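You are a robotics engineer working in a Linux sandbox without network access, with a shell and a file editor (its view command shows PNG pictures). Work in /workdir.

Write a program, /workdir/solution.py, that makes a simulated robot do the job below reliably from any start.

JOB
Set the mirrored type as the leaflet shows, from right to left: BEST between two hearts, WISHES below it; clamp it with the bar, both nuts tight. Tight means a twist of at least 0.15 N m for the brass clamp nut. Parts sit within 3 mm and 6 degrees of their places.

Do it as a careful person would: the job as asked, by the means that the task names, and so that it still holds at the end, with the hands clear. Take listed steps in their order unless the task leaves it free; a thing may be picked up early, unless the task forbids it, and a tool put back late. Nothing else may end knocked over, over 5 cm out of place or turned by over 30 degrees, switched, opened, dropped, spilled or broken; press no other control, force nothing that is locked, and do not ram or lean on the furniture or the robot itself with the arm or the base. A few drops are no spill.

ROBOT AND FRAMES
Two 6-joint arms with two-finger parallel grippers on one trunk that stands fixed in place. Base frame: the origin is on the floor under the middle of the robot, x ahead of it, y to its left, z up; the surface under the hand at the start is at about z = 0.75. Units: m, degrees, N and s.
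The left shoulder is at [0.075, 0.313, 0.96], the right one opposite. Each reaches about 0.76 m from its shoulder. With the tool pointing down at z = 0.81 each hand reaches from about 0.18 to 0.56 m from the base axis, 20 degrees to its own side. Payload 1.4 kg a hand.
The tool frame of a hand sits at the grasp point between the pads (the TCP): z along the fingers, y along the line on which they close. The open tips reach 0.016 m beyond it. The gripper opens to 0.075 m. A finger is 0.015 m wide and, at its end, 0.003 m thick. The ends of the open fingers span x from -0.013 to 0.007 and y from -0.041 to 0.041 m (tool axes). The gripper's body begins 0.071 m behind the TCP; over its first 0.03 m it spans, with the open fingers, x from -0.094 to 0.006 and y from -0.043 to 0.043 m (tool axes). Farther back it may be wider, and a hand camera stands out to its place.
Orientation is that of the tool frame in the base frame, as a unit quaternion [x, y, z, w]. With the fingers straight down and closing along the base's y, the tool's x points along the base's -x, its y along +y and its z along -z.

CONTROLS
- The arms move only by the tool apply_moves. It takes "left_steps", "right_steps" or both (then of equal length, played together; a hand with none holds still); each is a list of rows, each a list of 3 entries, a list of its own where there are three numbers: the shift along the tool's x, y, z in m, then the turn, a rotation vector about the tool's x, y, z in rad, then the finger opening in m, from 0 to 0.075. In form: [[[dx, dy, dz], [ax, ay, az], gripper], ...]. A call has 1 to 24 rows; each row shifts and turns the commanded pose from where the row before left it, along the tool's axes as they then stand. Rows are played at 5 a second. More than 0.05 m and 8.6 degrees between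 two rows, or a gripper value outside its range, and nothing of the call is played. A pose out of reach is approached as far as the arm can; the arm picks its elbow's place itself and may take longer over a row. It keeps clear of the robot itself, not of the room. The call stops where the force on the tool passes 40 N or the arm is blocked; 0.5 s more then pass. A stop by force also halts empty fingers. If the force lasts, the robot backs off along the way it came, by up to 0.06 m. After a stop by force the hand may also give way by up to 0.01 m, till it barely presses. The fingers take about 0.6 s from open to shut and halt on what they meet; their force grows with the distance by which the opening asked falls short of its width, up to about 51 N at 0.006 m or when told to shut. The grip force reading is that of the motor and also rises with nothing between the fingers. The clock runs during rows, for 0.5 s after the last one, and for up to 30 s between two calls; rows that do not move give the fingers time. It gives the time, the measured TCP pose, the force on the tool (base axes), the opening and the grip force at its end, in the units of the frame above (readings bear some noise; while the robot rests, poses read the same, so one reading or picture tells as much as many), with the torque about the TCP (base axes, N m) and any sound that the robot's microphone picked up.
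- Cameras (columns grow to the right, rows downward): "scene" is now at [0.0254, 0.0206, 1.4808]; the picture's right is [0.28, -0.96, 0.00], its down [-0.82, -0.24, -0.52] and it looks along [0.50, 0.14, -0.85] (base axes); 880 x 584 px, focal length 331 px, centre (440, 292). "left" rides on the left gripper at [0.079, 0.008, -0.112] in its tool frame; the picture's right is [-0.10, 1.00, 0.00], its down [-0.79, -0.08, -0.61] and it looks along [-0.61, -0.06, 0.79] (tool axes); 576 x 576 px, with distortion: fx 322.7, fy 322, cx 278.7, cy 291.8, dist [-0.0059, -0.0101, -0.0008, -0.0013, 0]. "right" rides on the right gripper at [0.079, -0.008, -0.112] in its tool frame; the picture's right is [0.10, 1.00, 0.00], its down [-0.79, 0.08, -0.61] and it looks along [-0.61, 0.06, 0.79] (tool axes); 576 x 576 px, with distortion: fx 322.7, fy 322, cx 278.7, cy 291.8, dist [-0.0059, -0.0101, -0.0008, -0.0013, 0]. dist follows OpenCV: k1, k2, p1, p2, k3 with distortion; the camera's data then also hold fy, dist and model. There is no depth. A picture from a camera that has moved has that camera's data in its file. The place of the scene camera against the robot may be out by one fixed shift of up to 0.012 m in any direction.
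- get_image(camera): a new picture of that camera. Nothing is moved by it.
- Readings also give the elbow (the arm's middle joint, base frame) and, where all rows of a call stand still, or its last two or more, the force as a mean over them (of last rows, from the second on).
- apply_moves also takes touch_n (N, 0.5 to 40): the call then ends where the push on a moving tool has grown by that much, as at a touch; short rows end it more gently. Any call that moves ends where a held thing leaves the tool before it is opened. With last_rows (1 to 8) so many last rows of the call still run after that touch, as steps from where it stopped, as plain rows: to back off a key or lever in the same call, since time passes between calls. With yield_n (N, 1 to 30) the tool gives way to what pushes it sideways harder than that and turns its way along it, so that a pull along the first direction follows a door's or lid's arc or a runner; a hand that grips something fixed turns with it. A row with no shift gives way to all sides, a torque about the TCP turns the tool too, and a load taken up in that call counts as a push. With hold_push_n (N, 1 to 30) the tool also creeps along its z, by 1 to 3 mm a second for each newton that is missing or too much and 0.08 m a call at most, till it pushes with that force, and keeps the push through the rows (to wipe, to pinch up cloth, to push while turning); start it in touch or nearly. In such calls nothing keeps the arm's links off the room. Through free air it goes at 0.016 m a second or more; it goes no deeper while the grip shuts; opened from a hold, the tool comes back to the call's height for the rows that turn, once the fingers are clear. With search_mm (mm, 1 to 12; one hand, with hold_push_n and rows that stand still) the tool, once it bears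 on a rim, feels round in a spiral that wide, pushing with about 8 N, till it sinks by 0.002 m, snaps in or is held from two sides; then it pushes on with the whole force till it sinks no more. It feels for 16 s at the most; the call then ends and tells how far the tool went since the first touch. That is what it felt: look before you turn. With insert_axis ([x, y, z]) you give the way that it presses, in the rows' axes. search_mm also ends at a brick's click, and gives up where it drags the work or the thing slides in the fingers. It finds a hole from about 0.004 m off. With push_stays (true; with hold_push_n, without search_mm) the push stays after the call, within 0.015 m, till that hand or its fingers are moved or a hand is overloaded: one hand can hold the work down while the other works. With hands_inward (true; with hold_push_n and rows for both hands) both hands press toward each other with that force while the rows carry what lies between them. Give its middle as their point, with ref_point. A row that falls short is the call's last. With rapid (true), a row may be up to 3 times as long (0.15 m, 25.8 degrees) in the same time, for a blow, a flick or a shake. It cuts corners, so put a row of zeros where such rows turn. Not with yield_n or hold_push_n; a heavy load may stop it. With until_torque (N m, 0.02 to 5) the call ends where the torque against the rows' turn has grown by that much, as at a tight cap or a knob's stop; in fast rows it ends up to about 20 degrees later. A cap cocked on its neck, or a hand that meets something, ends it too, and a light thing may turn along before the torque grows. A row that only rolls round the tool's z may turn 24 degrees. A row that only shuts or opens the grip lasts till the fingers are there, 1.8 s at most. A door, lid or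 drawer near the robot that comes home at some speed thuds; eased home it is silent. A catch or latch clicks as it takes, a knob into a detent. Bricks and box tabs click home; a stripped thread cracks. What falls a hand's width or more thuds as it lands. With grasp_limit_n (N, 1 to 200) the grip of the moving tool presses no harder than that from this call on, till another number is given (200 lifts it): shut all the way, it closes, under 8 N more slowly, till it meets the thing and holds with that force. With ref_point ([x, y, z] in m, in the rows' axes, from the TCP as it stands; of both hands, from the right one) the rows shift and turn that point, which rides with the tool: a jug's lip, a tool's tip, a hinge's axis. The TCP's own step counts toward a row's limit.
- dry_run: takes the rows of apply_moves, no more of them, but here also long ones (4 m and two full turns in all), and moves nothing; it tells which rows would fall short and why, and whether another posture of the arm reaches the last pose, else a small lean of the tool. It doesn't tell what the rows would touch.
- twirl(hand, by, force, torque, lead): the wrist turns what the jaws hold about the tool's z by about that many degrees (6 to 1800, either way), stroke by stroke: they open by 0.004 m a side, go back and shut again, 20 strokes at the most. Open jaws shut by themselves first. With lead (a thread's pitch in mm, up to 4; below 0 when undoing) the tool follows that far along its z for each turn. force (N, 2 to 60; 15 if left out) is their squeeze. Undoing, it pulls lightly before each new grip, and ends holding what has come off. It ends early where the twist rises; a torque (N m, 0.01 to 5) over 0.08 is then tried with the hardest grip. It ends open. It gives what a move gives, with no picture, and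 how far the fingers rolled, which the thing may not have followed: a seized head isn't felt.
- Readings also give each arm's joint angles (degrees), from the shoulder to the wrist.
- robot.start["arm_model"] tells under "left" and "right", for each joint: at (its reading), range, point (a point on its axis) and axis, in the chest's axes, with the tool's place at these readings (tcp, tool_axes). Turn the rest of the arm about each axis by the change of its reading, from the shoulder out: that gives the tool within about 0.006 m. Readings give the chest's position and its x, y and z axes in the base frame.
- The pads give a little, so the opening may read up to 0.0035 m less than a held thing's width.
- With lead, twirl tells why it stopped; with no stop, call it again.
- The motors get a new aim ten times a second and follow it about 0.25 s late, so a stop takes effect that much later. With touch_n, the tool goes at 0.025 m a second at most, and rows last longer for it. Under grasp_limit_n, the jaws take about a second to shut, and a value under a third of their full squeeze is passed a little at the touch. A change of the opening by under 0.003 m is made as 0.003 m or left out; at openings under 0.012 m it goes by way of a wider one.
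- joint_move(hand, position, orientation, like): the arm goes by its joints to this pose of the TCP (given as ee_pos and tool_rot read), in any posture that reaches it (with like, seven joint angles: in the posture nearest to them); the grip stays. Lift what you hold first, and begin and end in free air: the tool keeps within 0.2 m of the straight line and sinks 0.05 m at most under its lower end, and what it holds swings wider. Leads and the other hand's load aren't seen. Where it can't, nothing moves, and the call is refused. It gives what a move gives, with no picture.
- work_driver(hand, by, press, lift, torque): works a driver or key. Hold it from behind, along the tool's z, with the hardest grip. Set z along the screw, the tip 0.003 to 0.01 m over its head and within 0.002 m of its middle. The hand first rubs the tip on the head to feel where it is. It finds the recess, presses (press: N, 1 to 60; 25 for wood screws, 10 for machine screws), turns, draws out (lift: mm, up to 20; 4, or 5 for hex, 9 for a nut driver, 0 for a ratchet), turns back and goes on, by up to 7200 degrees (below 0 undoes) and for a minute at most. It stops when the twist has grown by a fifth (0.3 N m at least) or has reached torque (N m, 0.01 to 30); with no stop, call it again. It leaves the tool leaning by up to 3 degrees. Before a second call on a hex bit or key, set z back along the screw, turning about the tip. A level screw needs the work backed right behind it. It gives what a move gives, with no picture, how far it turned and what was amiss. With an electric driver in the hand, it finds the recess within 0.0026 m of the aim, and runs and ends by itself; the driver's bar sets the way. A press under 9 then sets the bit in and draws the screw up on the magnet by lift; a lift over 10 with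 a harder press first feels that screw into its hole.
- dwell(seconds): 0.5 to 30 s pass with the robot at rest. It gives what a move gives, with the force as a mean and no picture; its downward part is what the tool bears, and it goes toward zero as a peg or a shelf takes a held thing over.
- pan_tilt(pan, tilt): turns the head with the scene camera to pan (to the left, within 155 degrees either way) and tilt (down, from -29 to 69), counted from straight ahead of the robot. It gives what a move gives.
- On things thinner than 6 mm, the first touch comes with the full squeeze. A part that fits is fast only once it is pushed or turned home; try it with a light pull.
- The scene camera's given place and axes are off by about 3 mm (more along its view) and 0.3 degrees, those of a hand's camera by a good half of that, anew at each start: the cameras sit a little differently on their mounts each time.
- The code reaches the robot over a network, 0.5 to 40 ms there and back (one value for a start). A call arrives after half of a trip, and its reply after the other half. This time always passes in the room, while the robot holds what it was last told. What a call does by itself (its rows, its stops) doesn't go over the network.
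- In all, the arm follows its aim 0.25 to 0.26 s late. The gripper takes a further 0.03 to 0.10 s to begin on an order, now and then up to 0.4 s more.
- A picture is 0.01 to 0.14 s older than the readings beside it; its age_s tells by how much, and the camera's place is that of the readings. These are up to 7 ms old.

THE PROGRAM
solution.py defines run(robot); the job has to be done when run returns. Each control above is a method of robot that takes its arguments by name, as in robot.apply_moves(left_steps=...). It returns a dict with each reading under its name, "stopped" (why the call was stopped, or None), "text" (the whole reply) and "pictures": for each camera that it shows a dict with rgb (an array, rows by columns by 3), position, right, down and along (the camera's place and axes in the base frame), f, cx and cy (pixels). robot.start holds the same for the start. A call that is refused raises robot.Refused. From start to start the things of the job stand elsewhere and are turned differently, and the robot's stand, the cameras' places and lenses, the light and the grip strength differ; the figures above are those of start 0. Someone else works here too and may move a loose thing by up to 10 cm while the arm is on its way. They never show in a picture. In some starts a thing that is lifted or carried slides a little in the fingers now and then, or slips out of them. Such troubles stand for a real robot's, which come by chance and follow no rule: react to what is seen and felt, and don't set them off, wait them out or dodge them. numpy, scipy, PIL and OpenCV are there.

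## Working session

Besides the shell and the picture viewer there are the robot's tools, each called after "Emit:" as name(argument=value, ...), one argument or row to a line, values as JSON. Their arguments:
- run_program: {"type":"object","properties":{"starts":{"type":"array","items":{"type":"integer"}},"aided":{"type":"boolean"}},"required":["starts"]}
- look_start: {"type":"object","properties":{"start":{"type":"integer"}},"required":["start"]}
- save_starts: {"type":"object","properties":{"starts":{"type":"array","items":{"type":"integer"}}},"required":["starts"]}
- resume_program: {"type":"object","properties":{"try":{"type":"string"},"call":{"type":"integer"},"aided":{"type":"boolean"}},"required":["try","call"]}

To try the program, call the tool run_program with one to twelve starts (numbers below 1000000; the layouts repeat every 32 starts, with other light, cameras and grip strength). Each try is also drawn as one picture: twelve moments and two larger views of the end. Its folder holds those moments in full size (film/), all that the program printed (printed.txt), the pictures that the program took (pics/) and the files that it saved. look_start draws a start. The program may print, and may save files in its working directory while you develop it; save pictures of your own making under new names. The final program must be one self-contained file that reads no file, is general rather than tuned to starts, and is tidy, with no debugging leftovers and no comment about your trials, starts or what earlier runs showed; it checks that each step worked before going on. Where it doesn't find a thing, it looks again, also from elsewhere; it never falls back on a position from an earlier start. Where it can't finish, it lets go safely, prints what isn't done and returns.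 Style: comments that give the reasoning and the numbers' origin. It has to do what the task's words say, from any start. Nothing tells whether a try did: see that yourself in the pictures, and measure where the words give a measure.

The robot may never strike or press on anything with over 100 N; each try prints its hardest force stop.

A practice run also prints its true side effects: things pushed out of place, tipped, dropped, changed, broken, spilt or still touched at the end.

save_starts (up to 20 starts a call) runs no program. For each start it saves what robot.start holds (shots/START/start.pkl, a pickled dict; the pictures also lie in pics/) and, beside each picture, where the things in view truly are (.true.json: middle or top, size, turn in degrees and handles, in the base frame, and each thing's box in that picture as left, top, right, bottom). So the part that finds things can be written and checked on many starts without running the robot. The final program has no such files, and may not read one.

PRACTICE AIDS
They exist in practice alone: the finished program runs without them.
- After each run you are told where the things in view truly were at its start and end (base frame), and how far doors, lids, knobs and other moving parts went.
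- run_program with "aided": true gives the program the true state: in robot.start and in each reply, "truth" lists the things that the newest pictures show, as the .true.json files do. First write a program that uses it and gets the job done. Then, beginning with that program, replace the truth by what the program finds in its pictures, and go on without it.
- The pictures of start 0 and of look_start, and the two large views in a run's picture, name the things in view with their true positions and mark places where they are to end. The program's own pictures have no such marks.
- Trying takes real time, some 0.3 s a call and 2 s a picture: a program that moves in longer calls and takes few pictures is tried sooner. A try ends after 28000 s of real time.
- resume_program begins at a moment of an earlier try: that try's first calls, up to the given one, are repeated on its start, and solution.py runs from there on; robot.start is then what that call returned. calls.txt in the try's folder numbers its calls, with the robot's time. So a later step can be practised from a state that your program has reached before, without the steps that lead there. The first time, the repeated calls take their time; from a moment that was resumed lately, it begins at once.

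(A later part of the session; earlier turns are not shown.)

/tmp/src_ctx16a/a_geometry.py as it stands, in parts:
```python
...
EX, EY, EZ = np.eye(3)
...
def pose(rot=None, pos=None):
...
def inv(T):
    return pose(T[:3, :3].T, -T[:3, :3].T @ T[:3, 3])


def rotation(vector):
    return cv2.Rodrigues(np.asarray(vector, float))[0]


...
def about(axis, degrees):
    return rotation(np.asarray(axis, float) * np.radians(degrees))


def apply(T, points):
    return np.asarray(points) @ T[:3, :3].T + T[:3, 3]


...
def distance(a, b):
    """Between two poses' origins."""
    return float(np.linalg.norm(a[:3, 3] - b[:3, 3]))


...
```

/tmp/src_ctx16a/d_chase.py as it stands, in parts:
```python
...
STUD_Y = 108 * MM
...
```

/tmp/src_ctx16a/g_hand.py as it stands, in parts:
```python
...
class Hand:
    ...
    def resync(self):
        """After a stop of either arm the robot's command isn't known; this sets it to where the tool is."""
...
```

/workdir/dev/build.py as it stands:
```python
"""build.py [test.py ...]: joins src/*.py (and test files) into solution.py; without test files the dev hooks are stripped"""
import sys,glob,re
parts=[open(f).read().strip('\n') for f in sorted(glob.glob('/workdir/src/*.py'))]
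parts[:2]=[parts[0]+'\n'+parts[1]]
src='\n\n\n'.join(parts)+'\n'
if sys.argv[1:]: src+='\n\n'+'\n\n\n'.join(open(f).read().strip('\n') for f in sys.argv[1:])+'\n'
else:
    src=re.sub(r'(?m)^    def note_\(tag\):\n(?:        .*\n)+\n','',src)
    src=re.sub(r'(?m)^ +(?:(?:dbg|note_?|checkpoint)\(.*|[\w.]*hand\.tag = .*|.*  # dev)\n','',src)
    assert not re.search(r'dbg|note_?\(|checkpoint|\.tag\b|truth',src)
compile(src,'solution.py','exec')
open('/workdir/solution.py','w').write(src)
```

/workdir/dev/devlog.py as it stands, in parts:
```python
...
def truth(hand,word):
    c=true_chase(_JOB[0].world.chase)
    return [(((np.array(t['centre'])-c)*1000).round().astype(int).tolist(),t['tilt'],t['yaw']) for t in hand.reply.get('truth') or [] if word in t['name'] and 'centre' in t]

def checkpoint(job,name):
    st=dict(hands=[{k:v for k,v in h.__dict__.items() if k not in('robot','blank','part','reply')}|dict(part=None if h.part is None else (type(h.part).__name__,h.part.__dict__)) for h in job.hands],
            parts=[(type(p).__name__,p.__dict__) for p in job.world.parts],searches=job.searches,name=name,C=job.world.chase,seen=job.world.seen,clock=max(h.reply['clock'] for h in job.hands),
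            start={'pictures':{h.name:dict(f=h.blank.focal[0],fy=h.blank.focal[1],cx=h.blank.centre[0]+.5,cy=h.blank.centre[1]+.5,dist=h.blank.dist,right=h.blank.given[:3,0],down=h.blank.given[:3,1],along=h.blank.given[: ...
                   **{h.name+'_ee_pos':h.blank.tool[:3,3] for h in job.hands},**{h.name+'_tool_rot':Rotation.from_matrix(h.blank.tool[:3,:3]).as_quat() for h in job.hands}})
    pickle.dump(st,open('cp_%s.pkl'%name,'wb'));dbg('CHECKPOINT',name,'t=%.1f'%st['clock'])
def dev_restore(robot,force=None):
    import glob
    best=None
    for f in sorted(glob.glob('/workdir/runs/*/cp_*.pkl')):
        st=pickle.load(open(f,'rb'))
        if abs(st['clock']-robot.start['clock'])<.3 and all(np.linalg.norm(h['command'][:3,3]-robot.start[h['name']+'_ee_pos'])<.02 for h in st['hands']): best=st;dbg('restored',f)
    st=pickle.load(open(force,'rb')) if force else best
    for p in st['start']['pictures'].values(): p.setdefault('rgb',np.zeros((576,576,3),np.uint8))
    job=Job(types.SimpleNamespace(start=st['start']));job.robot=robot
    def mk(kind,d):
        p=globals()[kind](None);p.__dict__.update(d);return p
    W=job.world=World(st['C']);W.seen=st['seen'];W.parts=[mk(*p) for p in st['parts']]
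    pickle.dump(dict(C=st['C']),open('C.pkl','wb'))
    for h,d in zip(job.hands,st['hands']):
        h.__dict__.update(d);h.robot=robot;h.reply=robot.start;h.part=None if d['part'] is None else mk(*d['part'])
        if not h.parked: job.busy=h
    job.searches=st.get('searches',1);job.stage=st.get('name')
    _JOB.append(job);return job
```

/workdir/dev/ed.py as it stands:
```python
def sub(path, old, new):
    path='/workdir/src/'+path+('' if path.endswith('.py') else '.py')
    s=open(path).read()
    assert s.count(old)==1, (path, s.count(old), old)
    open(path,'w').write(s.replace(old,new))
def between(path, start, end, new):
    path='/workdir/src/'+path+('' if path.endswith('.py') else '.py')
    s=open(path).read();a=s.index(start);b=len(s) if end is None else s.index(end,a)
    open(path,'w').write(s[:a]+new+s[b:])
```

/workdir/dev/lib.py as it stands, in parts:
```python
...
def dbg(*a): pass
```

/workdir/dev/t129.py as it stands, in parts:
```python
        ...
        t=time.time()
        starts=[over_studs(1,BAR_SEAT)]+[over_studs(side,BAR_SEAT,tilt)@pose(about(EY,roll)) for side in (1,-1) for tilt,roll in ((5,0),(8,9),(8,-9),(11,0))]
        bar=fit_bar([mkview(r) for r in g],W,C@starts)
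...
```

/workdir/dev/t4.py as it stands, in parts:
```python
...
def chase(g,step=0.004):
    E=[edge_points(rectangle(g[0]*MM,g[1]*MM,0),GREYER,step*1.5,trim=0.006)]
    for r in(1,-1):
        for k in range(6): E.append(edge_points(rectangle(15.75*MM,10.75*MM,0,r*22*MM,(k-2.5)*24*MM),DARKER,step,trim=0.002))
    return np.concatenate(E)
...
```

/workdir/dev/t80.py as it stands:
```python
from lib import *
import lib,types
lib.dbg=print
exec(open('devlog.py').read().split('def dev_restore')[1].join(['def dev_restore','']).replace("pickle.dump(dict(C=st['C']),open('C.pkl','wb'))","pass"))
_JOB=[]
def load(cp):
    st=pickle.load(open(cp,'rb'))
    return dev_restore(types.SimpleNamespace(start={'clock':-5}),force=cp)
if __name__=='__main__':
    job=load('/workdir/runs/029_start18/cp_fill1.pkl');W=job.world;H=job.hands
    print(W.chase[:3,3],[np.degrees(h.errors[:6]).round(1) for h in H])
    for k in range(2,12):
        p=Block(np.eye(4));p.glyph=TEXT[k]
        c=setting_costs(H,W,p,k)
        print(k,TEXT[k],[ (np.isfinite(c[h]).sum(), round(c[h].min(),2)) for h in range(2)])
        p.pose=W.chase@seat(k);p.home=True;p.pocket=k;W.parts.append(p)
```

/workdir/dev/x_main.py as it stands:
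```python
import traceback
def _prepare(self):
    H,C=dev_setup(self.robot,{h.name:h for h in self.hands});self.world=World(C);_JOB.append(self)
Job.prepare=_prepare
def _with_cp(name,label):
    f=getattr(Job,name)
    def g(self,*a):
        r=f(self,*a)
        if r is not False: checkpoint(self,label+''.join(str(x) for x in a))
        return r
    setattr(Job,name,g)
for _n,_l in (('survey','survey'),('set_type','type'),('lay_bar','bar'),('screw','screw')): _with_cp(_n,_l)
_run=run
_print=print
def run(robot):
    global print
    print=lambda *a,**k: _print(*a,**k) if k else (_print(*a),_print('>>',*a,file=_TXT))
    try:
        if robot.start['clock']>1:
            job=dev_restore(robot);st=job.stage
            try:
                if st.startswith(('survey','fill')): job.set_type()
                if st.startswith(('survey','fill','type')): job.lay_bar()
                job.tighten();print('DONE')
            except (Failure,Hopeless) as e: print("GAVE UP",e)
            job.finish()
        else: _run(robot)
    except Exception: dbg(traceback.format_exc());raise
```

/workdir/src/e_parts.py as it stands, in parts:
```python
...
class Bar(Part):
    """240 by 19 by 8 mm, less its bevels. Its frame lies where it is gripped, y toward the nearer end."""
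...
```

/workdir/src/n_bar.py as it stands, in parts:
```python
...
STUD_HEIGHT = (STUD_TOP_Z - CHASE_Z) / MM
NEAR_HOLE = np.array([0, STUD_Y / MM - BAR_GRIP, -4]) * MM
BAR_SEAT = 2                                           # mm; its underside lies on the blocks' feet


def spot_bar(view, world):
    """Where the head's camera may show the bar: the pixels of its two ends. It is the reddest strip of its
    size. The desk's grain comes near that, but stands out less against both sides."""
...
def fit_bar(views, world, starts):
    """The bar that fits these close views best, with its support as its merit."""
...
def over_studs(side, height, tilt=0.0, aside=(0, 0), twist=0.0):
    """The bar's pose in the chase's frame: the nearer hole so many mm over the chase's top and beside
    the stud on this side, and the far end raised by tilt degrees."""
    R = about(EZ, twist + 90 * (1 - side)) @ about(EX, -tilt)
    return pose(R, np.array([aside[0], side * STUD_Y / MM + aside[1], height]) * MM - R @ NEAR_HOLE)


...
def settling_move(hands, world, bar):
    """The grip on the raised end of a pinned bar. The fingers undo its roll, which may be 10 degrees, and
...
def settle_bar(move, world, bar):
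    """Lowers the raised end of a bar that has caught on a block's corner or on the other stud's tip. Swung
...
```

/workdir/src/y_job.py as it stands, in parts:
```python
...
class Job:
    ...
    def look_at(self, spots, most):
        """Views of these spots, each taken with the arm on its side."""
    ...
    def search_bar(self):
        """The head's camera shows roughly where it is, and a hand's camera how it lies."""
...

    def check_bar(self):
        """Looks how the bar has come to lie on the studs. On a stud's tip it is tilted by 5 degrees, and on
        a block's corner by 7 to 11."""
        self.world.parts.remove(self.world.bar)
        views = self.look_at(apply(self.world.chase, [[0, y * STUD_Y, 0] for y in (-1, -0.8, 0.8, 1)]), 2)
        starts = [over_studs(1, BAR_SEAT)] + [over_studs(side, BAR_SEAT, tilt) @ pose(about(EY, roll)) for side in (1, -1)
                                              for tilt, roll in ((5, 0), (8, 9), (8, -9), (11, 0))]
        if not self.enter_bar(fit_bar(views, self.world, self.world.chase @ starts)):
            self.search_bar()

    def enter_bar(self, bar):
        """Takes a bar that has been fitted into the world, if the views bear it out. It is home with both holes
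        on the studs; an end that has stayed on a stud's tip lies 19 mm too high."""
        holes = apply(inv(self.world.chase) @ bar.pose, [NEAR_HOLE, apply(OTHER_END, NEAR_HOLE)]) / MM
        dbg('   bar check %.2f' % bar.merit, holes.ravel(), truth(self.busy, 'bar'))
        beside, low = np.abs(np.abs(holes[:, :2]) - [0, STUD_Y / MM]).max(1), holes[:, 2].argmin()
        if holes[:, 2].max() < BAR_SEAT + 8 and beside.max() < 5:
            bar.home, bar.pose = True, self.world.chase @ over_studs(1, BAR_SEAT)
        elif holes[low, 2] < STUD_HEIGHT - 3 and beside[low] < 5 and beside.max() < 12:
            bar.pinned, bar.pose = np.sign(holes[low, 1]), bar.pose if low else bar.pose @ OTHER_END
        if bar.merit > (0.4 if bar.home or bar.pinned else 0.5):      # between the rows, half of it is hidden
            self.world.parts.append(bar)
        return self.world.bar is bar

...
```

```bash
cd /workdir/dev && sed -e 's/((5,0),(8,9),(8,-9),(11,0))/((5,0),(8,9),(8,-9),(11,0),(9,20),(9,-20))/' t129.py > t130.py && timeout 570 python3 t130.py '036_start83' '041_start1[01]1' '036_start6*'; sed -n 255,275p ../runs/036_start83/dev.txt; cat show.py | head -30
```

```text
036_start65 4 0.81 [  -2.2  108.2    3.7   -0.9 -107.7    1.2] roll 2 [([-1.0, 0.0, 6.0], 0)] 1.6s
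036_start66 4 0.73 [  -0.7  108.1    2.1   -1.3 -107.9    2.1] roll 1 [([-1.0, 0.0, 6.0], 0)] 1.7s
036_start67 4 0.80 [   0.1  107.1    1.2   -0.4 -108.9    3.5] roll 2 [([-1.0, 1.0, 6.0], 0)] 1.8s
036_start68 4 0.78 [  -2.1  108.4    3.2    0.  -107.6    5.6] roll 2 [([-2.0, 0.0, 6.0], 0)] 1.6s
036_start83 4 0.53 [   5.9 -106.     7.2    4.   109.5   21.4] roll -1 [([-1.0, 1.0, 23.0], 22)] 2.0s
041_start101 4 0.77 [  -0.1  107.4    1.3   -1.4 -107.    28. ] roll -6 [([-1.0, 2.0, 20.0], 12)] 1.7s
041_start101 4 0.77 [   0.7  107.8   -0.1    0.3 -108.2    0.7] roll -1 [([-1.0, 1.0, 6.0], 180)] 1.8s
041_start111 4 0.76 [  -2.6 -105.7    3.3   -3.6  108.5   30.8] roll 11 [([-1.0, 0.0, 20.0], 12)] 1.7s
041_start111 4 0.44 [  -6.7 -104.2   -7.1  -24.6  106.9   34.9] roll -18 [([-14.0, 5.0, -8.0], 0)] 1.7s
   reached [-0.55 -0.47  2.19]
   took 0.84 [ 1.57  0.67 -3.39] 0.0 0.019
   held 0.8190606475148199
   chase [ 0.11 -2.19 -0.4 ] 0.86 602 2
   hover [ 0.54 -0.4  24.34] [ 1.37 -2.53 54.57] [-8.04 -0.08 -0.22] 0.019 [([-2, -2, 42], 9, -90.0)]
   land [ 0.74  0.93 14.51] [ 0.1  -1.1  44.07] [-7.87  0.03  0.17] 0.019 [([-2, 0, 32], 9, -90.0)]
   level [ 1.09  2.82 13.31] [ 0.76  2.36 27.47] [-3.76 -0.4   0.1 ] 0.0186 [([0, 0, 31], 9, -90.0)]
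   press [0.33 2.27 9.86] [ 0.99  2.11 18.39] [-2.26 -0.47 -0.17] 0.0186 [([0, -1, 31], 11, -90.0)]
   bar check 0.45 [   5.35  106.65   -1.58    8.92 -108.87   12.37] [([-1, 1, 23], 22, -89.0)]
   bar 0.83 [-1.03 93.23 25.77] [-0.    1.    0.03] [ 0.36 -0.02  0.93]
   FAIL: the bar is out of reach
   chase [-0.02 -0.06  0.33] 0.84 859 1
   chase [ 0.33 -0.25  0.38] 0.82 867 1
   chase [-1.3   2.04 -0.16] 0.80 508 1
   chase [-1.16 -1.83 -1.05] 0.80 809 1
   chase [-0.9   0.1  -1.11] 0.86 949 1
   chase [ 0.44  1.66 -0.58] 0.88 856 1
   misses 0:0.2 1:0.2 2:0.2 3:0.3 4:0.4 5:0.8 6:0.3 7:0.8 8:0.4 9:0.5 10:0.4 11:0.2
   found []
   bar 0.80 [-0.86 91.87 27.52] [-0.01  1.    0.03] [ 0.38 -0.03  0.92]
   FAIL: the bar is out of reach
from lib import *
# show.py run i,j,k [crop]  -> /tmp/a.png ; without indices lists tags
R=load_views(sys.argv[1])
if len(sys.argv)<3:
    last=None
    for i,r in enumerate(R):
        if (r['tag'],r['hand'])!=last: print(i,r['tag'],r['hand'][0],end=' | ');last=(r['tag'],r['hand'])
    print(len(R));sys.exit()
idx=[]
for a in sys.argv[2].split(','):
    idx+=list(range(int(a.split(':')[0]),int(a.split(':')[1]))) if ':' in a else [int(a)]
mode=sys.argv[3] if len(sys.argv)>3 else 'top'
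ims=[]
for i in idx:
    r=R[i];v=mkview(r);s=2 if mode=='zoom' else 1;im=canvas(v,s)
    for kind,T,glyph in r.get('parts',[]) if mode!='raw' else []:
        p=globals()[kind](T);p.glyph=glyph;E=p.edges(apply(inv(T),v.camera[:3,3]));P=apply(T,E[:,:3])
        if (apply(inv(v.camera),P)[:,2]>.03).all(): dots(im,v,P[v.sees(v.project(P),1)|(s==2)],(0,255,0),s,0)
    im=im[130*2:330*2,180*2:380*2] if mode=='zoom' else cv2.resize(im[:390],None,fx=.7,fy=.7,interpolation=cv2.INTER_AREA)
    cv2.putText(im,'%d %s'%(i,r['tag']),(3,14),0,.5,(0,255,255),1);ims.append(im)
while len(ims)%4 and len(ims)>4: ims.append(0*ims[0])
cv2.imwrite('/tmp/a.png',np.vstack([np.hstack(ims[k:k+4]) for k in range(0,len(ims),4)]))
```

```bash
cd /workdir/dev && sed -e 's/over_studs(side,BAR_SEAT,tilt)@pose(about(EY,roll)) for side in (1,-1) for tilt,roll in ((5,0),(8,9),(8,-9),(11,0))/over_studs(side,h,tilt)@pose(about(EY,roll)) for side in (1,-1) for h,tilt,roll in ((2,5,0),(2,8,9),(2,8,-9),(2,11,0),(15,2,20),(15,2,-20))/' t129.py > t130.py && timeout 570 python3 t130.py '036_start83' '041_start1[01]1' '036_start6*'
```

```text
036_start65 4 0.81 [  -2.2  108.2    3.7   -0.9 -107.7    1.2] roll 2 [([-1.0, 0.0, 6.0], 0)] 1.9s
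036_start66 4 0.73 [  -0.7  108.1    2.1   -1.3 -107.9    2.1] roll 1 [([-1.0, 0.0, 6.0], 0)] 1.9s
036_start67 4 0.80 [   0.1  107.1    1.2   -0.4 -108.9    3.5] roll 2 [([-1.0, 1.0, 6.0], 0)] 2.0s
036_start68 4 0.78 [  -2.1  108.4    3.2    0.  -107.6    5.6] roll 2 [([-2.0, 0.0, 6.0], 0)] 1.8s
036_start83 4 0.82 [   1.  -107.    16.2   -2.6  108.9   22.3] roll 22 [([-1.0, 1.0, 23.0], 22)] 1.8s
041_start101 4 0.77 [  -0.1  107.4    1.3   -1.4 -107.    28. ] roll -6 [([-1.0, 2.0, 20.0], 12)] 1.9s
041_start101 4 0.77 [   0.7  107.8   -0.1    0.3 -108.2    0.7] roll -1 [([-1.0, 1.0, 6.0], 180)] 1.7s
041_start111 4 0.76 [  -2.6 -105.7    3.3   -3.6  108.5   30.8] roll 11 [([-1.0, 0.0, 20.0], 12)] 1.8s
041_start111 4 0.35 [ -15.4 -106.4    8.2  -19.2  109.1   22.5] roll -3 [([-14.0, 5.0, -8.0], 0)] 1.7s
```

```bash
cd /workdir && cat > /tmp/e2.py <<'EOF'
import sys; sys.path.insert(0,'dev')
from ed import *
between('y_job', "    def check_bar(self):", "    def enter_bar(self, bar):", '''    def check_bar(self):
        """Looks how the bar has come to lie on the studs."""
        self.world.parts.remove(self.world.bar)
        views = self.look_at(apply(self.world.chase, [[0, y * STUD_Y, 0] for y in (-1, -0.8, 0.8, 1)]), 2)
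        starts = [over_studs(1, BAR_SEAT)] + [over_studs(side, height, tilt) @ pose(about(EY, roll))
                                              for side in (1, -1) for height, tilt, roll in BAR_SNAGS]
        if not self.enter_bar(fit_bar(views, self.world, self.world.chase @ starts)):
            self.search_bar()

''')
sub('y_job', "holes[low, 2] < STUD_HEIGHT - 3 and", "holes[low, 2] < STUD_HEIGHT - 2 and")
sub('n_bar', '''BAR_SEAT = 2                                           # mm; its underside lies on the blocks' feet
''', '''BAR_SEAT = 2                                           # mm; its underside lies on the blocks' feet
# How it may be left with one hole on a stud: that hole's height, the tilt and the roll. The other end
# lies on its stud's tip or is held up by a block's corner, or the bar is wedged askew between the rows.
BAR_SNAGS = [(2, 5, 0), (2, 11, 0), (2, 8, 9), (2, 8, -9), (15, 2, 20), (15, 2, -20)]
''')
EOF
python3 /tmp/e2.py && cat > dev/x_bar3.py <<'EOF'
# stress: lay the bar with a yaw error (bar_plan.txt: list of degrees), take it off again after each
_P=open('/workdir/dev/bar_plan.txt').read().split()
_EPS=[0.0];_check_held=check_held
def check_held(hand,view,world):
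    _check_held(hand,view,world)
    if isinstance(hand.part,Bar) and hand.tag=='bar' and _EPS[0]:
        R=about(EZ,_EPS[0]);hand.grip=pose(R,NEAR_HOLE-R@NEAR_HOLE)@hand.grip
_lay=Job.lay_bar;_lay_bar=lay_bar
def lay_bar(hand,world):
    _lay_bar(hand,world);_EPS[0]=0.0
def _stress(self):
    global MOST_SECONDS
    MOST_SECONDS=6000
    es=[float(x) for x in _P if x!='nonuts']
    for n,e in enumerate(es):
        _EPS[0]=e;self.settlings=0;self.failures=min(self.failures,10)
        dbg('CYCLE',n,e,'t=%d'%max(h.reply['clock'] for h in self.hands))
        if n: self.world.bar.home=False
        _lay(self)
        dbg('CYCLE END',n,'settlings',self.settlings,truth(self.busy,'bar'))
Job.lay_bar=_stress
if 'nonuts' in _P: Job.tighten=lambda self:None
EOF
cd dev && cat > t131.py <<'EOF'
# mock run of settling_move / settle_bar from a checkpoint
from t80 import *
import t80,lib
G=lib.__dict__
for cp in sys.argv[1:]:
  for side in (1,-1):
    job=load(cp);W=job.world;H=job.hands
    W.parts.remove(W.bar)
    bar=Bar(W.chase@over_studs(side,3,8)@pose(about(EY,10)));bar.merit=.7
    G['truth']=lambda *a:''
    job.enter_bar(bar)
    m=settling_move(H,W,bar)
    T=inv(W.chase)@bar.pose@m.approach
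    print(cp[-28:],'pinned',bar.pinned,m.hand.name,'%.2f'%m.cost,T[:3,3]*1000,'z',T[:3,2],'y',T[:3,1])
    if side==1 and cp==sys.argv[1]:
        h=m.hand
        class Fake:
            def apply_moves(self,**k):
                c=h.command
                for s,t,g in k[h.name+'_steps']: c=c@pose(rotation(t),s)
                return {'stopped':None,'text':'','clock':1,h.name+'_ee_pos':c[:3,3],h.name+'_tool_rot':Rotation.from_matrix(c[:3,:3]).as_quat(),h.name+'_finger_gap':max(g,.019)}
        h.robot=Fake();h.look=lambda:None
        G['check_place']=lambda *a:.8;G['see_chase']=lambda *a:True
        settle_bar(m,W,bar)
EOF
python3 t131.py ../runs/041_start111/cp_type.pkl ../runs/036_start82/cp_type.pkl ../runs/036_start73/cp_type.pkl ../runs/036_start88/cp_type.pkl ../runs/033_start50/cp_type.pkl ../runs/033_start18/cp_type.pkl 2>&1 | grep -v "bar check"
```

```text
uns/041_start111/cp_type.pkl pinned 1.0 right 0.22 [  0.   -92.2   44.51] z [-0.    0.21 -0.98] y [-1. -0. -0.]
   reached [-0.42  0.2   0.11]
   grasped [  0.5  -87.55  35.99] 0.019 
   raised 0.0 [  0.14 -86.55  43.88] 0.019 
   aimed [  0.57 -88.4   38.3 ] 0.019 
   down 28 [ -0.25 -87.98  27.64] 0.019 
   down 20 [ -0.31 -88.6   19.85] 0.019 
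   down 12 [ -0.28 -88.96  11.93] 0.019 
uns/041_start111/cp_type.pkl pinned -1.0 left 0.22 [-0.   92.2  44.51] z [-0.   -0.21 -0.98] y [ 1. -0. -0.]
runs/036_start82/cp_type.pkl pinned 1.0 right 0.18 [ -0.   -94.37  43.85] z [ 0.    0.37 -0.93] y [ 1. -0.  0.]
runs/036_start82/cp_type.pkl pinned -1.0 left 0.77 [ 0.   99.53 42.94] z [-0.   -0.67 -0.74] y [ 1. -0. -0.]
runs/036_start73/cp_type.pkl pinned 1.0 right 0.03 [  0.   -89.95  44.79] z [ 0.    0.03 -1.  ] y [1. 0. 0.]
runs/036_start73/cp_type.pkl pinned -1.0 right 0.27 [-0.   83.39 43.27] z [ 0.    0.47 -0.88] y [-1.  0. -0.]
runs/036_start88/cp_type.pkl pinned 1.0 left 0.08 [  0.   -85.48  44.16] z [-0.   -0.31 -0.95] y [ 1. -0.  0.]
runs/036_start88/cp_type.pkl pinned -1.0 left 0.06 [-0.   89.95 44.79] z [-0.   -0.03 -1.  ] y [ 1. -0.  0.]
runs/033_start50/cp_type.pkl pinned 1.0 right 0.18 [ -0.   -94.37  43.85] z [ 0.    0.37 -0.93] y [ 1. -0.  0.]
runs/033_start50/cp_type.pkl pinned -1.0 left 0.79 [ 0.   99.53 42.94] z [-0.   -0.67 -0.74] y [ 1. -0. -0.]
runs/033_start18/cp_type.pkl pinned 1.0 right 0.18 [ -0.   -94.37  43.85] z [-0.    0.37 -0.93] y [ 1. -0.  0.]
runs/033_start18/cp_type.pkl pinned -1.0 left 0.78 [-0.   99.53 42.94] z [-0.   -0.67 -0.74] y [ 1. -0. -0.]
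```

```bash
cd /workdir && echo "0 0.9 -0.9 0.6 -0.6 nonuts" > dev/bar_plan.txt && python3 dev/build.py dev/devlog.py dev/x_main.py dev/x_bar3.py && tail -5 solution.py && sed -n 560,566p runs/041_start111/calls.txt && grep CHECKPOINT runs/041_start111/dev.txt | tail -2
```

```text
        if n: self.world.bar.home=False
        _lay(self)
        dbg('CYCLE END',n,'settlings',self.settlings,truth(self.busy,'bar'))
Job.lay_bar=_stress
if 'nonuts' in _P: Job.tighten=lambda self:None
560 743.0 s get_image
561 746.0 s apply_moves
562 746.1 s get_image
563 751.3 s apply_moves
564 751.3 s get_image
565 756.0 s apply_moves
566 756.7 s joint_move
CHECKPOINT type t=751.3
CHECKPOINT type t=839.8
```

Emit:
resume_program(
  try="041_start111",
  call=563,
  aided=true,
)

```text
start 111: the program crashed; ended at 751 s after 0 calls; force stops 0; side effects: none; picture: runs/042_start111/film.png
truly, at the start (base frame, m): heart type block middle [0.554, 0.346, 0.76], turned 161.0 degrees; letter b type block middle [0.295, -0.192, 0.765], turned -171.0 degrees; letter e type block middle [0.519, 0.349, 0.76], turned 99.0 degrees; letter s type block middle [0.41, -0.239, 0.76], turned 4.0 degrees; letter t type block middle [0.567, 0.216, 0.774], turned 24.0 degrees; heart type block middle [0.512, -0.265, 0.774], turned 99.0 degrees; letter w type block middle [0.496, 0.228, 0.774], turned 8.0 degrees; letter i type block middle [0.457, -0.354, 0.77], turned 27.0 degrees; letter s type block middle [0.506, -0.176, 0.774], turned -93.0 degrees; letter h type block middle [0.61, -0.313, 0.774], turned 57.0 degrees; letter e type block middle [0.599, 0.17, 0.774], turned -90.0 degrees; letter s type block middle [0.446, 0.217, 0.774], turned -92.0 degrees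; clamp bar middle [0.601, -0.01, 0.771], turned -90.0 degrees; brass clamp nut middle [0.373, -0.285, 0.755], turned 40.0 degrees; brass clamp nut middle [0.554, -0.309, 0.764], turned -36.0 degrees; letter n type block middle [0.479, 0.17, 0.774], turned -90.0 degrees
truly, at the end (base frame, m): heart type block middle [0.526, 0.051, 0.78], turned -90.0 degrees; letter b type block middle [0.526, -0.045, 0.78], turned -90.0 degrees; letter e type block middle [0.482, 0.027, 0.78], turned -90.0 degrees; letter s type block middle [0.482, 0.051, 0.78], turned -91.0 degrees; letter t type block middle [0.526, 0.027, 0.78], turned -90.0 degrees; heart type block middle [0.526, -0.069, 0.78], turned -90.0 degrees; letter w type block middle [0.482, -0.069, 0.78], turned -89.0 degrees; letter i type block middle [0.482, -0.045, 0.78], turned 90.0 degrees; letter s type block middle [0.526, 0.003, 0.78], turned -90.0 degrees; letter h type block middle [0.482, 0.003, 0.78], turned -90.0 degrees; letter e type block middle [0.526, -0.021, 0.78], turned -90.0 degrees; letter s type block middle [0.482, -0.021, 0.78], turned -90.0 degrees; clamp bar middle [0.601, -0.01, 0.771], turned -90.0 degrees; brass clamp nut middle [0.373, -0.285, 0.755], turned 40.0 degrees; brass clamp nut middle [0.553, -0.309, 0.764], turned -36.0 degrees; steel type chase middle [0.504, -0.009, 0.775], turned -90.0 degrees
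truly, parts that move: desk top right drawer slides from 0 (shut) to 330 (open) mm: 0 at the start, 0 to 0 on the way, 0 at the end
Traceback (most recent call last):
  File "solution.py", line 2924, in run
    job=dev_restore(robot);st=job.stage
  File "solution.py", line 2892, in dev_restore
    for p in st['start']['pictures'].values(): p.setdefault('rgb',np.zeros((576,576,3),np.uint8))
             ~~^^^^^^^^^
TypeError: 'NoneType' object is not subscriptable
```

```bash
cd /workdir && grep CHECKPOINT runs/041_start111/dev.txt | tail -4; ls runs/041_start111/*.pkl runs/042_start111; sed -n 548,566p runs/041_start111/calls.txt; sed -n 283,300p runs/041_start111/dev.txt | cut -c1-200; python3 - <<'EOF'
import pickle,numpy as np
for n in ('fill11','type'):
    st=pickle.load(open(f'/workdir/runs/041_start111/cp_{n}.pkl','rb'))
    print(n,st['clock'],[(h['name'],h['parked'],h['command'][:3,3].round(3)) for h in st['hands']],len(st['parts']),st['C'][:3,3],st['seen'][:3,3])
EOF
```

```text
CHECKPOINT fill10 t=674.9
CHECKPOINT fill11 t=729.0
CHECKPOINT type t=751.3
CHECKPOINT type t=839.8
runs/041_start111/C.pkl
runs/041_start111/cache_0.2233_0.1469_1.0863_0.0258_0.0025_1.4784.pkl
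runs/041_start111/cp_fill0.pkl
runs/041_start111/cp_fill1.pkl
runs/041_start111/cp_fill10.pkl
runs/041_start111/cp_fill11.pkl
runs/041_start111/cp_fill2.pkl
runs/041_start111/cp_fill3.pkl
runs/041_start111/cp_fill4.pkl
runs/041_start111/cp_fill5.pkl
runs/041_start111/cp_fill6.pkl
runs/041_start111/cp_fill7.pkl
runs/041_start111/cp_fill8.pkl
runs/041_start111/cp_fill9.pkl
runs/041_start111/cp_survey.pkl
runs/041_start111/cp_type.pkl
runs/041_start111/moves.pkl
runs/041_start111/views.pkl

runs/042_start111:
calls.txt
dev.txt
film
film.png
printed.txt
solution.py
548 727.3 s apply_moves
549 729.0 s apply_moves
550 729.0 s get_image
551 731.1 s apply_moves
552 731.1 s get_image
553 734.1 s apply_moves
554 734.1 s get_image
555 735.7 s apply_moves
556 735.7 s get_image
557 738.9 s apply_moves
558 739.6 s joint_move
559 743.0 s apply_moves
560 743.0 s get_image
561 746.0 s apply_moves
562 746.1 s get_image
563 751.3 s apply_moves
564 751.3 s get_image
565 756.0 s apply_moves
566 756.7 s joint_move
   held 0.63 [-0.66  0.34  0.5 ]
   verdict -6.6 [ 0.86 -1.12 -1.09] 1.4
   chase [0.09 1.79 0.  ] 0.79 202 1
   misses 11:0.3
   SET 11 [('s', [-1, 1, 0], 0, -91.0)]
CHECKPOINT fill11 t=729.0
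   chase [-0.25  0.49  0.18] 0.82 612 1
   chase [ 0.95 -0.95  0.56] 0.86 849 1
   chase [-1.56 -0.56 -0.55] 0.91 904 1
   chase [-0.04  0.39 -0.18] 0.87 794 1
   chase [ 0.1   1.71 -1.05] 0.85 971 1
   chase [ 0.58  1.01 -0.25] 0.94 888 1
   misses 0:0.3 1:0.3 2:0.5 3:0.2 4:0.4 5:0.8 6:0.3 7:0.4 8:0.3 9:0.2 10:0.4 11:0.3
CHECKPOINT type t=751.3
## bar right cost 2.07 at [ 98. -93.   1.] up [-0.  0.  1.] z [ 0.49  0.14 -0.86] w 19.2 home t=751
   reached [-0.52  0.43 -0.29]
   held 0.80 [-0.19  0.47  1.44]
   took 0.84 [ 0.72 -0.47 -1.15] 0.1 0.0191
fill11 729.0 [('left', True, array([0.267, 0.449, 0.927])), ('right', False, array([0.375, 0.057, 0.855]))] 18 [ 0.50273237 -0.01535774  0.771     ] [ 0.50282466 -0.01356604  0.77100375]
type 839.8 [('left', True, array([0.267, 0.449, 0.927])), ('right', False, array([ 0.52 , -0.078,  0.871]))] 18 [ 0.50273237 -0.01535774  0.771     ] [ 0.50170086 -0.01708024  0.77033813]
```

```bash
cd /workdir && python3 - <<'EOF'
p='dev/devlog.py';s=open(p).read()
s=s.replace("""    st=pickle.load(open(force,'rb')) if force else best
""","""    late=best is None and not force
    if late: force=open('/workdir/dev/force.txt').read().strip();dbg('forced',force)
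    st=pickle.load(open(force,'rb')) if force else best
""")
s=s.replace("""    job.searches=st.get('searches',1);job.stage=st.get('name')
""","""    job.searches=st.get('searches',1);job.stage=st.get('name')
    if late:
        job.stage='type'
        for h in job.hands:
            h.resync();h.parked=distance(h.pose,h.parking)<.03
            if not h.parked: job.busy=h
""")
s=s.replace("""    pickle.dump(st,open('cp_%s.pkl'%name,'wb'));""","""    pickle.dump(st,open('cp_%s%s.pkl'%(name,'_%d'%st['clock'] if os.path.exists('cp_%s.pkl'%name) else ''),'wb'));""")
open(p,'w').write(s)
EOF
echo /workdir/runs/041_start111/cp_fill11.pkl > dev/force.txt
python3 dev/build.py dev/devlog.py dev/x_main.py dev/x_bar3.py
```

```text
(no output)
```

Emit:
resume_program(
  try="041_start111",
  call=563,
  aided=true,
)

```text
start 111: the program ran to its end; ended at 1291 s after 381 calls; force stops 0; side effects: none; picture: runs/043_start111/film.png
truly, at the start (base frame, m): heart type block middle [0.554, 0.346, 0.76], turned 161.0 degrees; letter b type block middle [0.295, -0.192, 0.765], turned -171.0 degrees; letter e type block middle [0.519, 0.349, 0.76], turned 99.0 degrees; letter s type block middle [0.41, -0.239, 0.76], turned 4.0 degrees; letter t type block middle [0.567, 0.216, 0.774], turned 24.0 degrees; heart type block middle [0.512, -0.265, 0.774], turned 99.0 degrees; letter w type block middle [0.496, 0.228, 0.774], turned 8.0 degrees; letter i type block middle [0.457, -0.354, 0.77], turned 27.0 degrees; letter s type block middle [0.506, -0.176, 0.774], turned -93.0 degrees; letter h type block middle [0.61, -0.313, 0.774], turned 57.0 degrees; letter e type block middle [0.599, 0.17, 0.774], turned -90.0 degrees; letter s type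 block middle [0.446, 0.217, 0.774], turned -92.0 degrees; clamp bar middle [0.601, -0.01, 0.771], turned -90.0 degrees; brass clamp nut middle [0.373, -0.285, 0.755], turned 40.0 degrees; brass clamp nut middle [0.554, -0.309, 0.764], turned -36.0 degrees; letter n type block middle [0.479, 0.17, 0.774], turned -90.0 degrees
truly, at the end (base frame, m): heart type block middle [0.526, 0.051, 0.78], turned -90.0 degrees; letter b type block middle [0.526, -0.046, 0.78], turned -90.0 degrees; letter e type block middle [0.482, 0.027, 0.78], turned -90.0 degrees; letter s type block middle [0.482, 0.051, 0.78], turned -90.0 degrees; letter t type block middle [0.526, 0.026, 0.78], turned -90.0 degrees; heart type block middle [0.526, -0.07, 0.78], turned -90.0 degrees; letter w type block middle [0.482, -0.07, 0.78], turned -90.0 degrees; letter i type block middle [0.482, -0.046, 0.78], turned 90.0 degrees; letter s type block middle [0.526, 0.003, 0.78], turned -90.0 degrees; letter h type block middle [0.482, 0.002, 0.78], turned -90.0 degrees; letter e type block middle [0.526, -0.022, 0.78], turned -90.0 degrees; letter s type block middle [0.482, -0.021, 0.78], turned -90.0 degrees; clamp bar middle [0.503, -0.01, 0.777], turned -90.0 degrees; brass clamp nut middle [0.373, -0.285, 0.755], turned 40.0 degrees; brass clamp nut middle [0.553, -0.309, 0.764], turned -36.0 degrees; letter a type block middle [0.539, 0.28, 0.774], turned -90.0 degrees
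truly, parts that move: desk top left drawer slides from 0 (shut) to 330 (open) mm: 0 at the start, 0 to 0 on the way, 0 at the end
DONE
```

```bash
cd /workdir && grep -v "^   chase\|misses" runs/043_start111/dev.txt | cut -c1-190
```

```text
forced /workdir/runs/041_start111/cp_fill11.pkl
CYCLE 0 0.0 t=753
## bar right cost 2.07 at [ 98. -93.   1.] up [-0.  0.  1.] z [ 0.49  0.14 -0.86] w 19.2 home t=753
   reached [0.43 0.13 0.62]
   held 0.81 [0.2  0.51 0.37]
   took 0.84 [-0.63 -0.52 -1.  ] 0.1 0.0191
   held 0.71 [0.06 0.07 0.02]
   hover [-0.05 -0.44 23.66] [ 1.09 -2.58 53.97] [-8.07 -0.21 -0.29] 0.0191 [([-1, -2, 40], 8, -90.0)]
   land [-0.24  1.46 14.05] [-1.37 -0.67 44.24] [-8.03  0.11  0.3 ] 0.0191 [([-2, 0, 31], 8, -89.0)]
   level [-0.64  3.05  8.33] [-0.73  2.69 20.76] [-3.3  -0.41  0.04] 0.0187 [([-2, 0, 28], 10, -89.0)]
   press [-0.98  2.38  6.16] [-0.05  2.28 12.56] [-1.7  -0.38 -0.24] 0.0187 [([-2, -1, 28], 11, -89.0)]
   bar check 0.72 [  -1.06 -107.39    4.86   -5.62  104.37   47.21] [([-2, -1, 28], 11, -89.0)]
## settle left 0.32 [ 0.   -0.15 -0.99] t=797
   reached [-0.89  1.24 -1.83]
   grasped [-2.51 89.65 49.31] 0.0184 [([-2, -1, 28], 11, -89.0)]
   raised 0.0 [-1.46 88.09 50.34] 0.0184 [([-1, -1, 28], 11, -90.0)]
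   aimed [-0.12 90.42 46.25] 0.0184 [([-2, -1, 25], 10, -90.0)]
   down 41 [-0.26 92.   36.66] 0.0184 [([-2, 0, 20], 7, -90.0)]
   down 33 [-0.79 92.53 29.86] 0.0184 [([-2, 0, 17], 5, -90.0)]
   down 25 [-0.06 93.93 22.49] 0.0184 [([-2, 1, 12], 3, -90.0)]
   down 17 [-0.53 93.45 14.5 ] 0.0184 [([-2, 1, 9], 2, -90.0)]
   down 12 [-0.12 93.53 10.95] 0.0184 [([-1, 0, 8], 2, -90.0)]
   bar check 0.70 [  -0.31  108.48    1.8    -0.9  -107.52    1.1 ] [([-2, 1, 6], 0, -90.0)]
CHECKPOINT type t=860.6
CHECKPOINT bar t=860.6
CYCLE END 0 settlings 1 [([-2, 1, 6], 0, -90.0)]
CYCLE 1 0.9 t=860
## bar left cost 2.42 at [ 0. 92.  6.] up [0. 0. 1.] z [-0.17  0.   -0.98] w 19.2 ('stop', array([-150.,  332.]), array([0., 0., 1.])) t=860
   reached [ 0.45 -0.07 -0.86]
   lift lag 6.176887226641892
   held 0.81 [-0.97  1.01  0.11]
   took 0.83 [ 0.51 -1.02  0.74] 0.7 0.0184
   held 0.83 [-0.51  0.11  1.12]
   put bar 0.90 [ 1.04 -1.44  0.98] 0.3
CHECKPOINT type t=902.9
## bar left cost 2.53 at [-149.  331.  -16.] up [-0.  0.  1.] z [ 0.34  0.   -0.94] w 19.2 home t=902
   reached [ 0.09  0.75 -0.35]
   held 0.86 [-0.27  1.09  3.67]
   took 0.86 [ 0.17 -1.08 -3.32] 0.3 0.0187
   held 0.80 [ 0.44 -0.   -0.45]
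   hover [-0.41 -0.33 23.48] [-1.1   1.59 52.26] [-7.66  0.33 -0.21] 0.0187 [([-1, 3, 41], 8, -89.0)]
   land [ 0.39  0.11 13.72] [ 0.85  2.28 44.24] [-8.12 -0.28  0.14] 0.0187 [([0, 2, 32], 8, -89.0)]
   level [ 0.36 -1.52  9.31] [ 1.09 -1.24 20.24] [-2.9   0.09  0.19] 0.0187 [([1, 2, 27], 8, -89.0)]
   press [-0.04 -0.9   5.46] [ 0.41 -0.83 11.03] [-1.48  0.38  0.11] 0.0187 [([1, 2, 27], 10, -89.0)]
   bar check 0.68 [  -4.08  109.47    5.81   -1.78 -106.5     3.03] [([-1, 1, 6], 0, -90.0)]
CHECKPOINT bar t=949.0
CYCLE END 1 settlings 0 [([-1, 1, 6], 0, -90.0)]
CYCLE 2 -0.9 t=949
## bar left cost 2.42 at [ 0. 92.  6.] up [0. 0. 1.] z [-0.17  0.   -0.98] w 19.2 ('stop', array([-150.,  332.]), array([0., 0., 1.])) t=949
   reached [-0.72  0.12  0.39]
   lift lag 5.442219247739688
   held 0.77 [3.53 0.85 0.66]
   took 0.77 [-2.82 -0.85 -1.05] 0.1 0.0184
   held 0.84 [-0.34  0.07  0.65]
   put bar 0.90 [ 0.48 -2.52  0.93] 0.1
CHECKPOINT type t=995.6
## bar left cost 2.54 at [-150.  329.  -16.] up [ 0. -0.  1.] z [ 0.34 -0.   -0.94] w 19.2 home t=995
   reached [-0.57 -0.91 -0.52]
   held 0.86 [0.11 1.07 3.45]
   took 0.89 [ 0.47 -1.07 -2.92] 0.4 0.0187
   held 0.81 [-0.96 -0.02  1.08]
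   hover [-0.12  0.48 22.57] [ 1.29  2.66 53.21] [-8.15  0.35  0.35] 0.0187 [([-3, 3, 39], 8, -90.0)]
   land [ 0.81 -0.72 16.24] [ 0.06  1.41 46.53] [-8.06 -0.64 -0.15] 0.0187 [([-3, 3, 33], 8, -91.0)]
   level [ 0.62 -2.77 12.47] [ 0.7  -2.49 23.46] [-2.92 -0.04  0.02] 0.0187 [([-2, 2, 31], 8, -91.0)]
   press [ 0.09 -2.2   8.31] [ 0.15 -2.14 13.68] [-1.43  0.33  0.01] 0.0187 [([-2, 3, 32], 11, -91.0)]
   bar check 0.69 [  -4.8   109.22    7.02   -1.01 -106.73    4.46] [([0, 1, 6], 0, -90.0)]
CHECKPOINT bar t=1042.2
CYCLE END 2 settlings 0 [([0, 1, 6], 0, -90.0)]
CYCLE 3 0.6 t=1042
## bar left cost 2.42 at [ 0. 92.  6.] up [0. 0. 1.] z [-0.17  0.   -0.98] w 19.2 ('stop', array([-150.,  332.]), array([0., 0., 1.])) t=1042
   reached [-0.93  0.68 -1.23]
   lift lag 7.305728556161073
   held 0.75 [-1.12  0.98  0.68]
   took 0.82 [ 2.05 -0.98  0.55] 0.1 0.0184
   held 0.84 [-0.29 -0.06  2.07]
   put bar 0.90 [ 0.97 -1.18  0.91] 0.0
CHECKPOINT type t=1088.5
## bar left cost 2.54 at [-149.  331.  -16.] up [ 0. -0.  1.] z [ 0.34 -0.   -0.94] w 19.2 home t=1088
   reached [ 0.81 -0.09 -0.28]
   held 0.88 [0.81 1.08 4.07]
   took 0.87 [-1.62 -1.07 -3.79] 0.2 0.0187
   held 0.81 [-1.38 -0.05  1.51]
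   hover [ 0.95 -0.04 23.87] [ 0.63  2.16 54.65] [-8.19 -0.06 -0.08] 0.0187 [([0, 3, 39], 7, -89.0)]
   land [ 0.5   0.81 13.92] [ 0.48  3.   44.62] [-8.17 -0.04 -0.  ] 0.0187 [([0, 2, 30], 7, -89.0)]
   level [ 1.01 -1.06  8.77] [ 0.57 -0.82 19.03] [-2.72  0.41 -0.13] 0.0187 [([0, 1, 24], 7, -89.0)]
   press [ 0.29 -0.17  4.53] [ 0.12 -0.1  10.01] [-1.45  0.22 -0.05] 0.0187 [([0, 2, 23], 9, -89.0)]
   bar check 0.75 [   1.1   107.49   -0.13   -0.87 -108.5     1.25] [([-2, 0, 6], 0, -90.0)]
CHECKPOINT bar t=1135.2
CYCLE END 3 settlings 0 [([-2, 0, 6], 0, -90.0)]
CYCLE 4 -0.6 t=1135
## bar left cost 2.42 at [ 0. 92.  6.] up [0. 0. 1.] z [-0.17  0.   -0.98] w 19.2 ('stop', array([-150.,  332.]), array([0., 0., 1.])) t=1135
   reached [ 0.78 -0.91  1.13]
   lift lag 5.008418350455179
   held 0.82 [-0.72  1.06 -0.89]
   took 0.80 [-0.06 -1.06 -0.24] 0.4 0.0184
   held 0.81 [-0.26  0.14  0.79]
   put bar 0.88 [ 1.65 -1.54  0.68] 0.3
CHECKPOINT type t=1182.6
## bar left cost 2.59 at [-148.  330.  -16.] up [ 0. -0.  1.] z [ 0.34 -0.   -0.94] w 19.2 home t=1182
   reached [ 1.11  1.07 -0.03]
   held 0.88 [-1.68  1.09  3.37]
   took 0.88 [ 0.56 -1.09 -3.35] 0.3 0.0187
   held 0.81 [ 0.63  0.06 -0.69]
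   hover [ 1.55 -1.3  24.84] [ 2.06  0.88 55.48] [-8.16 -0.47  0.17] 0.0187 [([-1, 2, 45], 8, -91.0)]
   land [-0.03 -0.1  12.98] [ 0.5   1.92 42.46] [-7.84  0.34  0.12] 0.0187 [([-3, 2, 32], 8, -91.0)]
   level [ 0.4  -1.82 11.31] [-0.05 -1.51 23.04] [-3.11  0.59 -0.14] 0.0187 [([-2, 2, 30], 7, -91.0)]
   press [-0.28 -1.    6.19] [ 0.53 -0.91 12.54] [-1.68  0.77  0.2 ] 0.0187 [([-2, 3, 32], 11, -91.0)]
   bar check 0.76 [  -0.55  107.5     7.81   -2.58 -105.02   46.41] [([-2, 3, 32], 11, -91.0)]
## settle right 0.28 [ 0.    0.17 -0.99] t=1229
   reached [0.74 0.69 1.79]
   grasped [ -3.14 -83.85  44.83] 0.0191 [([-3, 3, 32], 11, -91.0)]
   raised 0.0 [ -1.92 -83.38  45.67] 0.0187 [([-2, 3, 32], 11, -90.0)]
   aimed [ -0.78 -83.66  41.79] 0.0187 [([-2, 2, 29], 10, -90.0)]
   down 37 [ -0.03 -85.69  32.69] 0.0187 [([-2, 2, 23], 8, -90.0)]
   down 29 [  0.36 -87.36  25.79] 0.0187 [([-2, 1, 20], 6, -90.0)]
   down 21 [  0.45 -87.41  17.83] 0.0187 [([-2, 1, 16], 3, -90.0)]
   down 12 [  0.43 -87.32  10.47] 0.0187 [([-1, 1, 13], 1, -90.0)]
   bar check 0.74 [  -1.91  107.93    3.86   -1.88 -108.07    4.45] [([-2, 0, 6], 0, -90.0)]
CHECKPOINT type t=1287.3
CHECKPOINT bar t=1287.3
CYCLE END 4 settlings 1 [([-2, 0, 6], 0, -90.0)]
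>> DONE
```

```bash
cd /workdir
python3 dev/build.py && python3 dev/lint.py && cp solution.py /tmp/final_ctx16a.py && cp -r src /tmp/src_ctx16b && python3 dev/build.py dev/devlog.py dev/x_main.py && cat dev/sum.sh && df -h /workdir | tail -1
```

```text
undefined set()
unused {'run', '_'} set()
long [] 2740
#!/bin/sh
# sum.sh RUNPREFIX : counts per start
for d in /workdir/runs/$1*; do f=$d/dev.txt; echo "$(basename $d) moves $(grep -c '^##' $f) tries $(grep -c verdict $f) set $(grep -c SET $f) changed $(grep -c anew $f) fail $(grep -c FAIL $f) $(tail -1 $f | cut -c1-80)"; done
/dev/vda        252G  7.7G   74G  10% /
```

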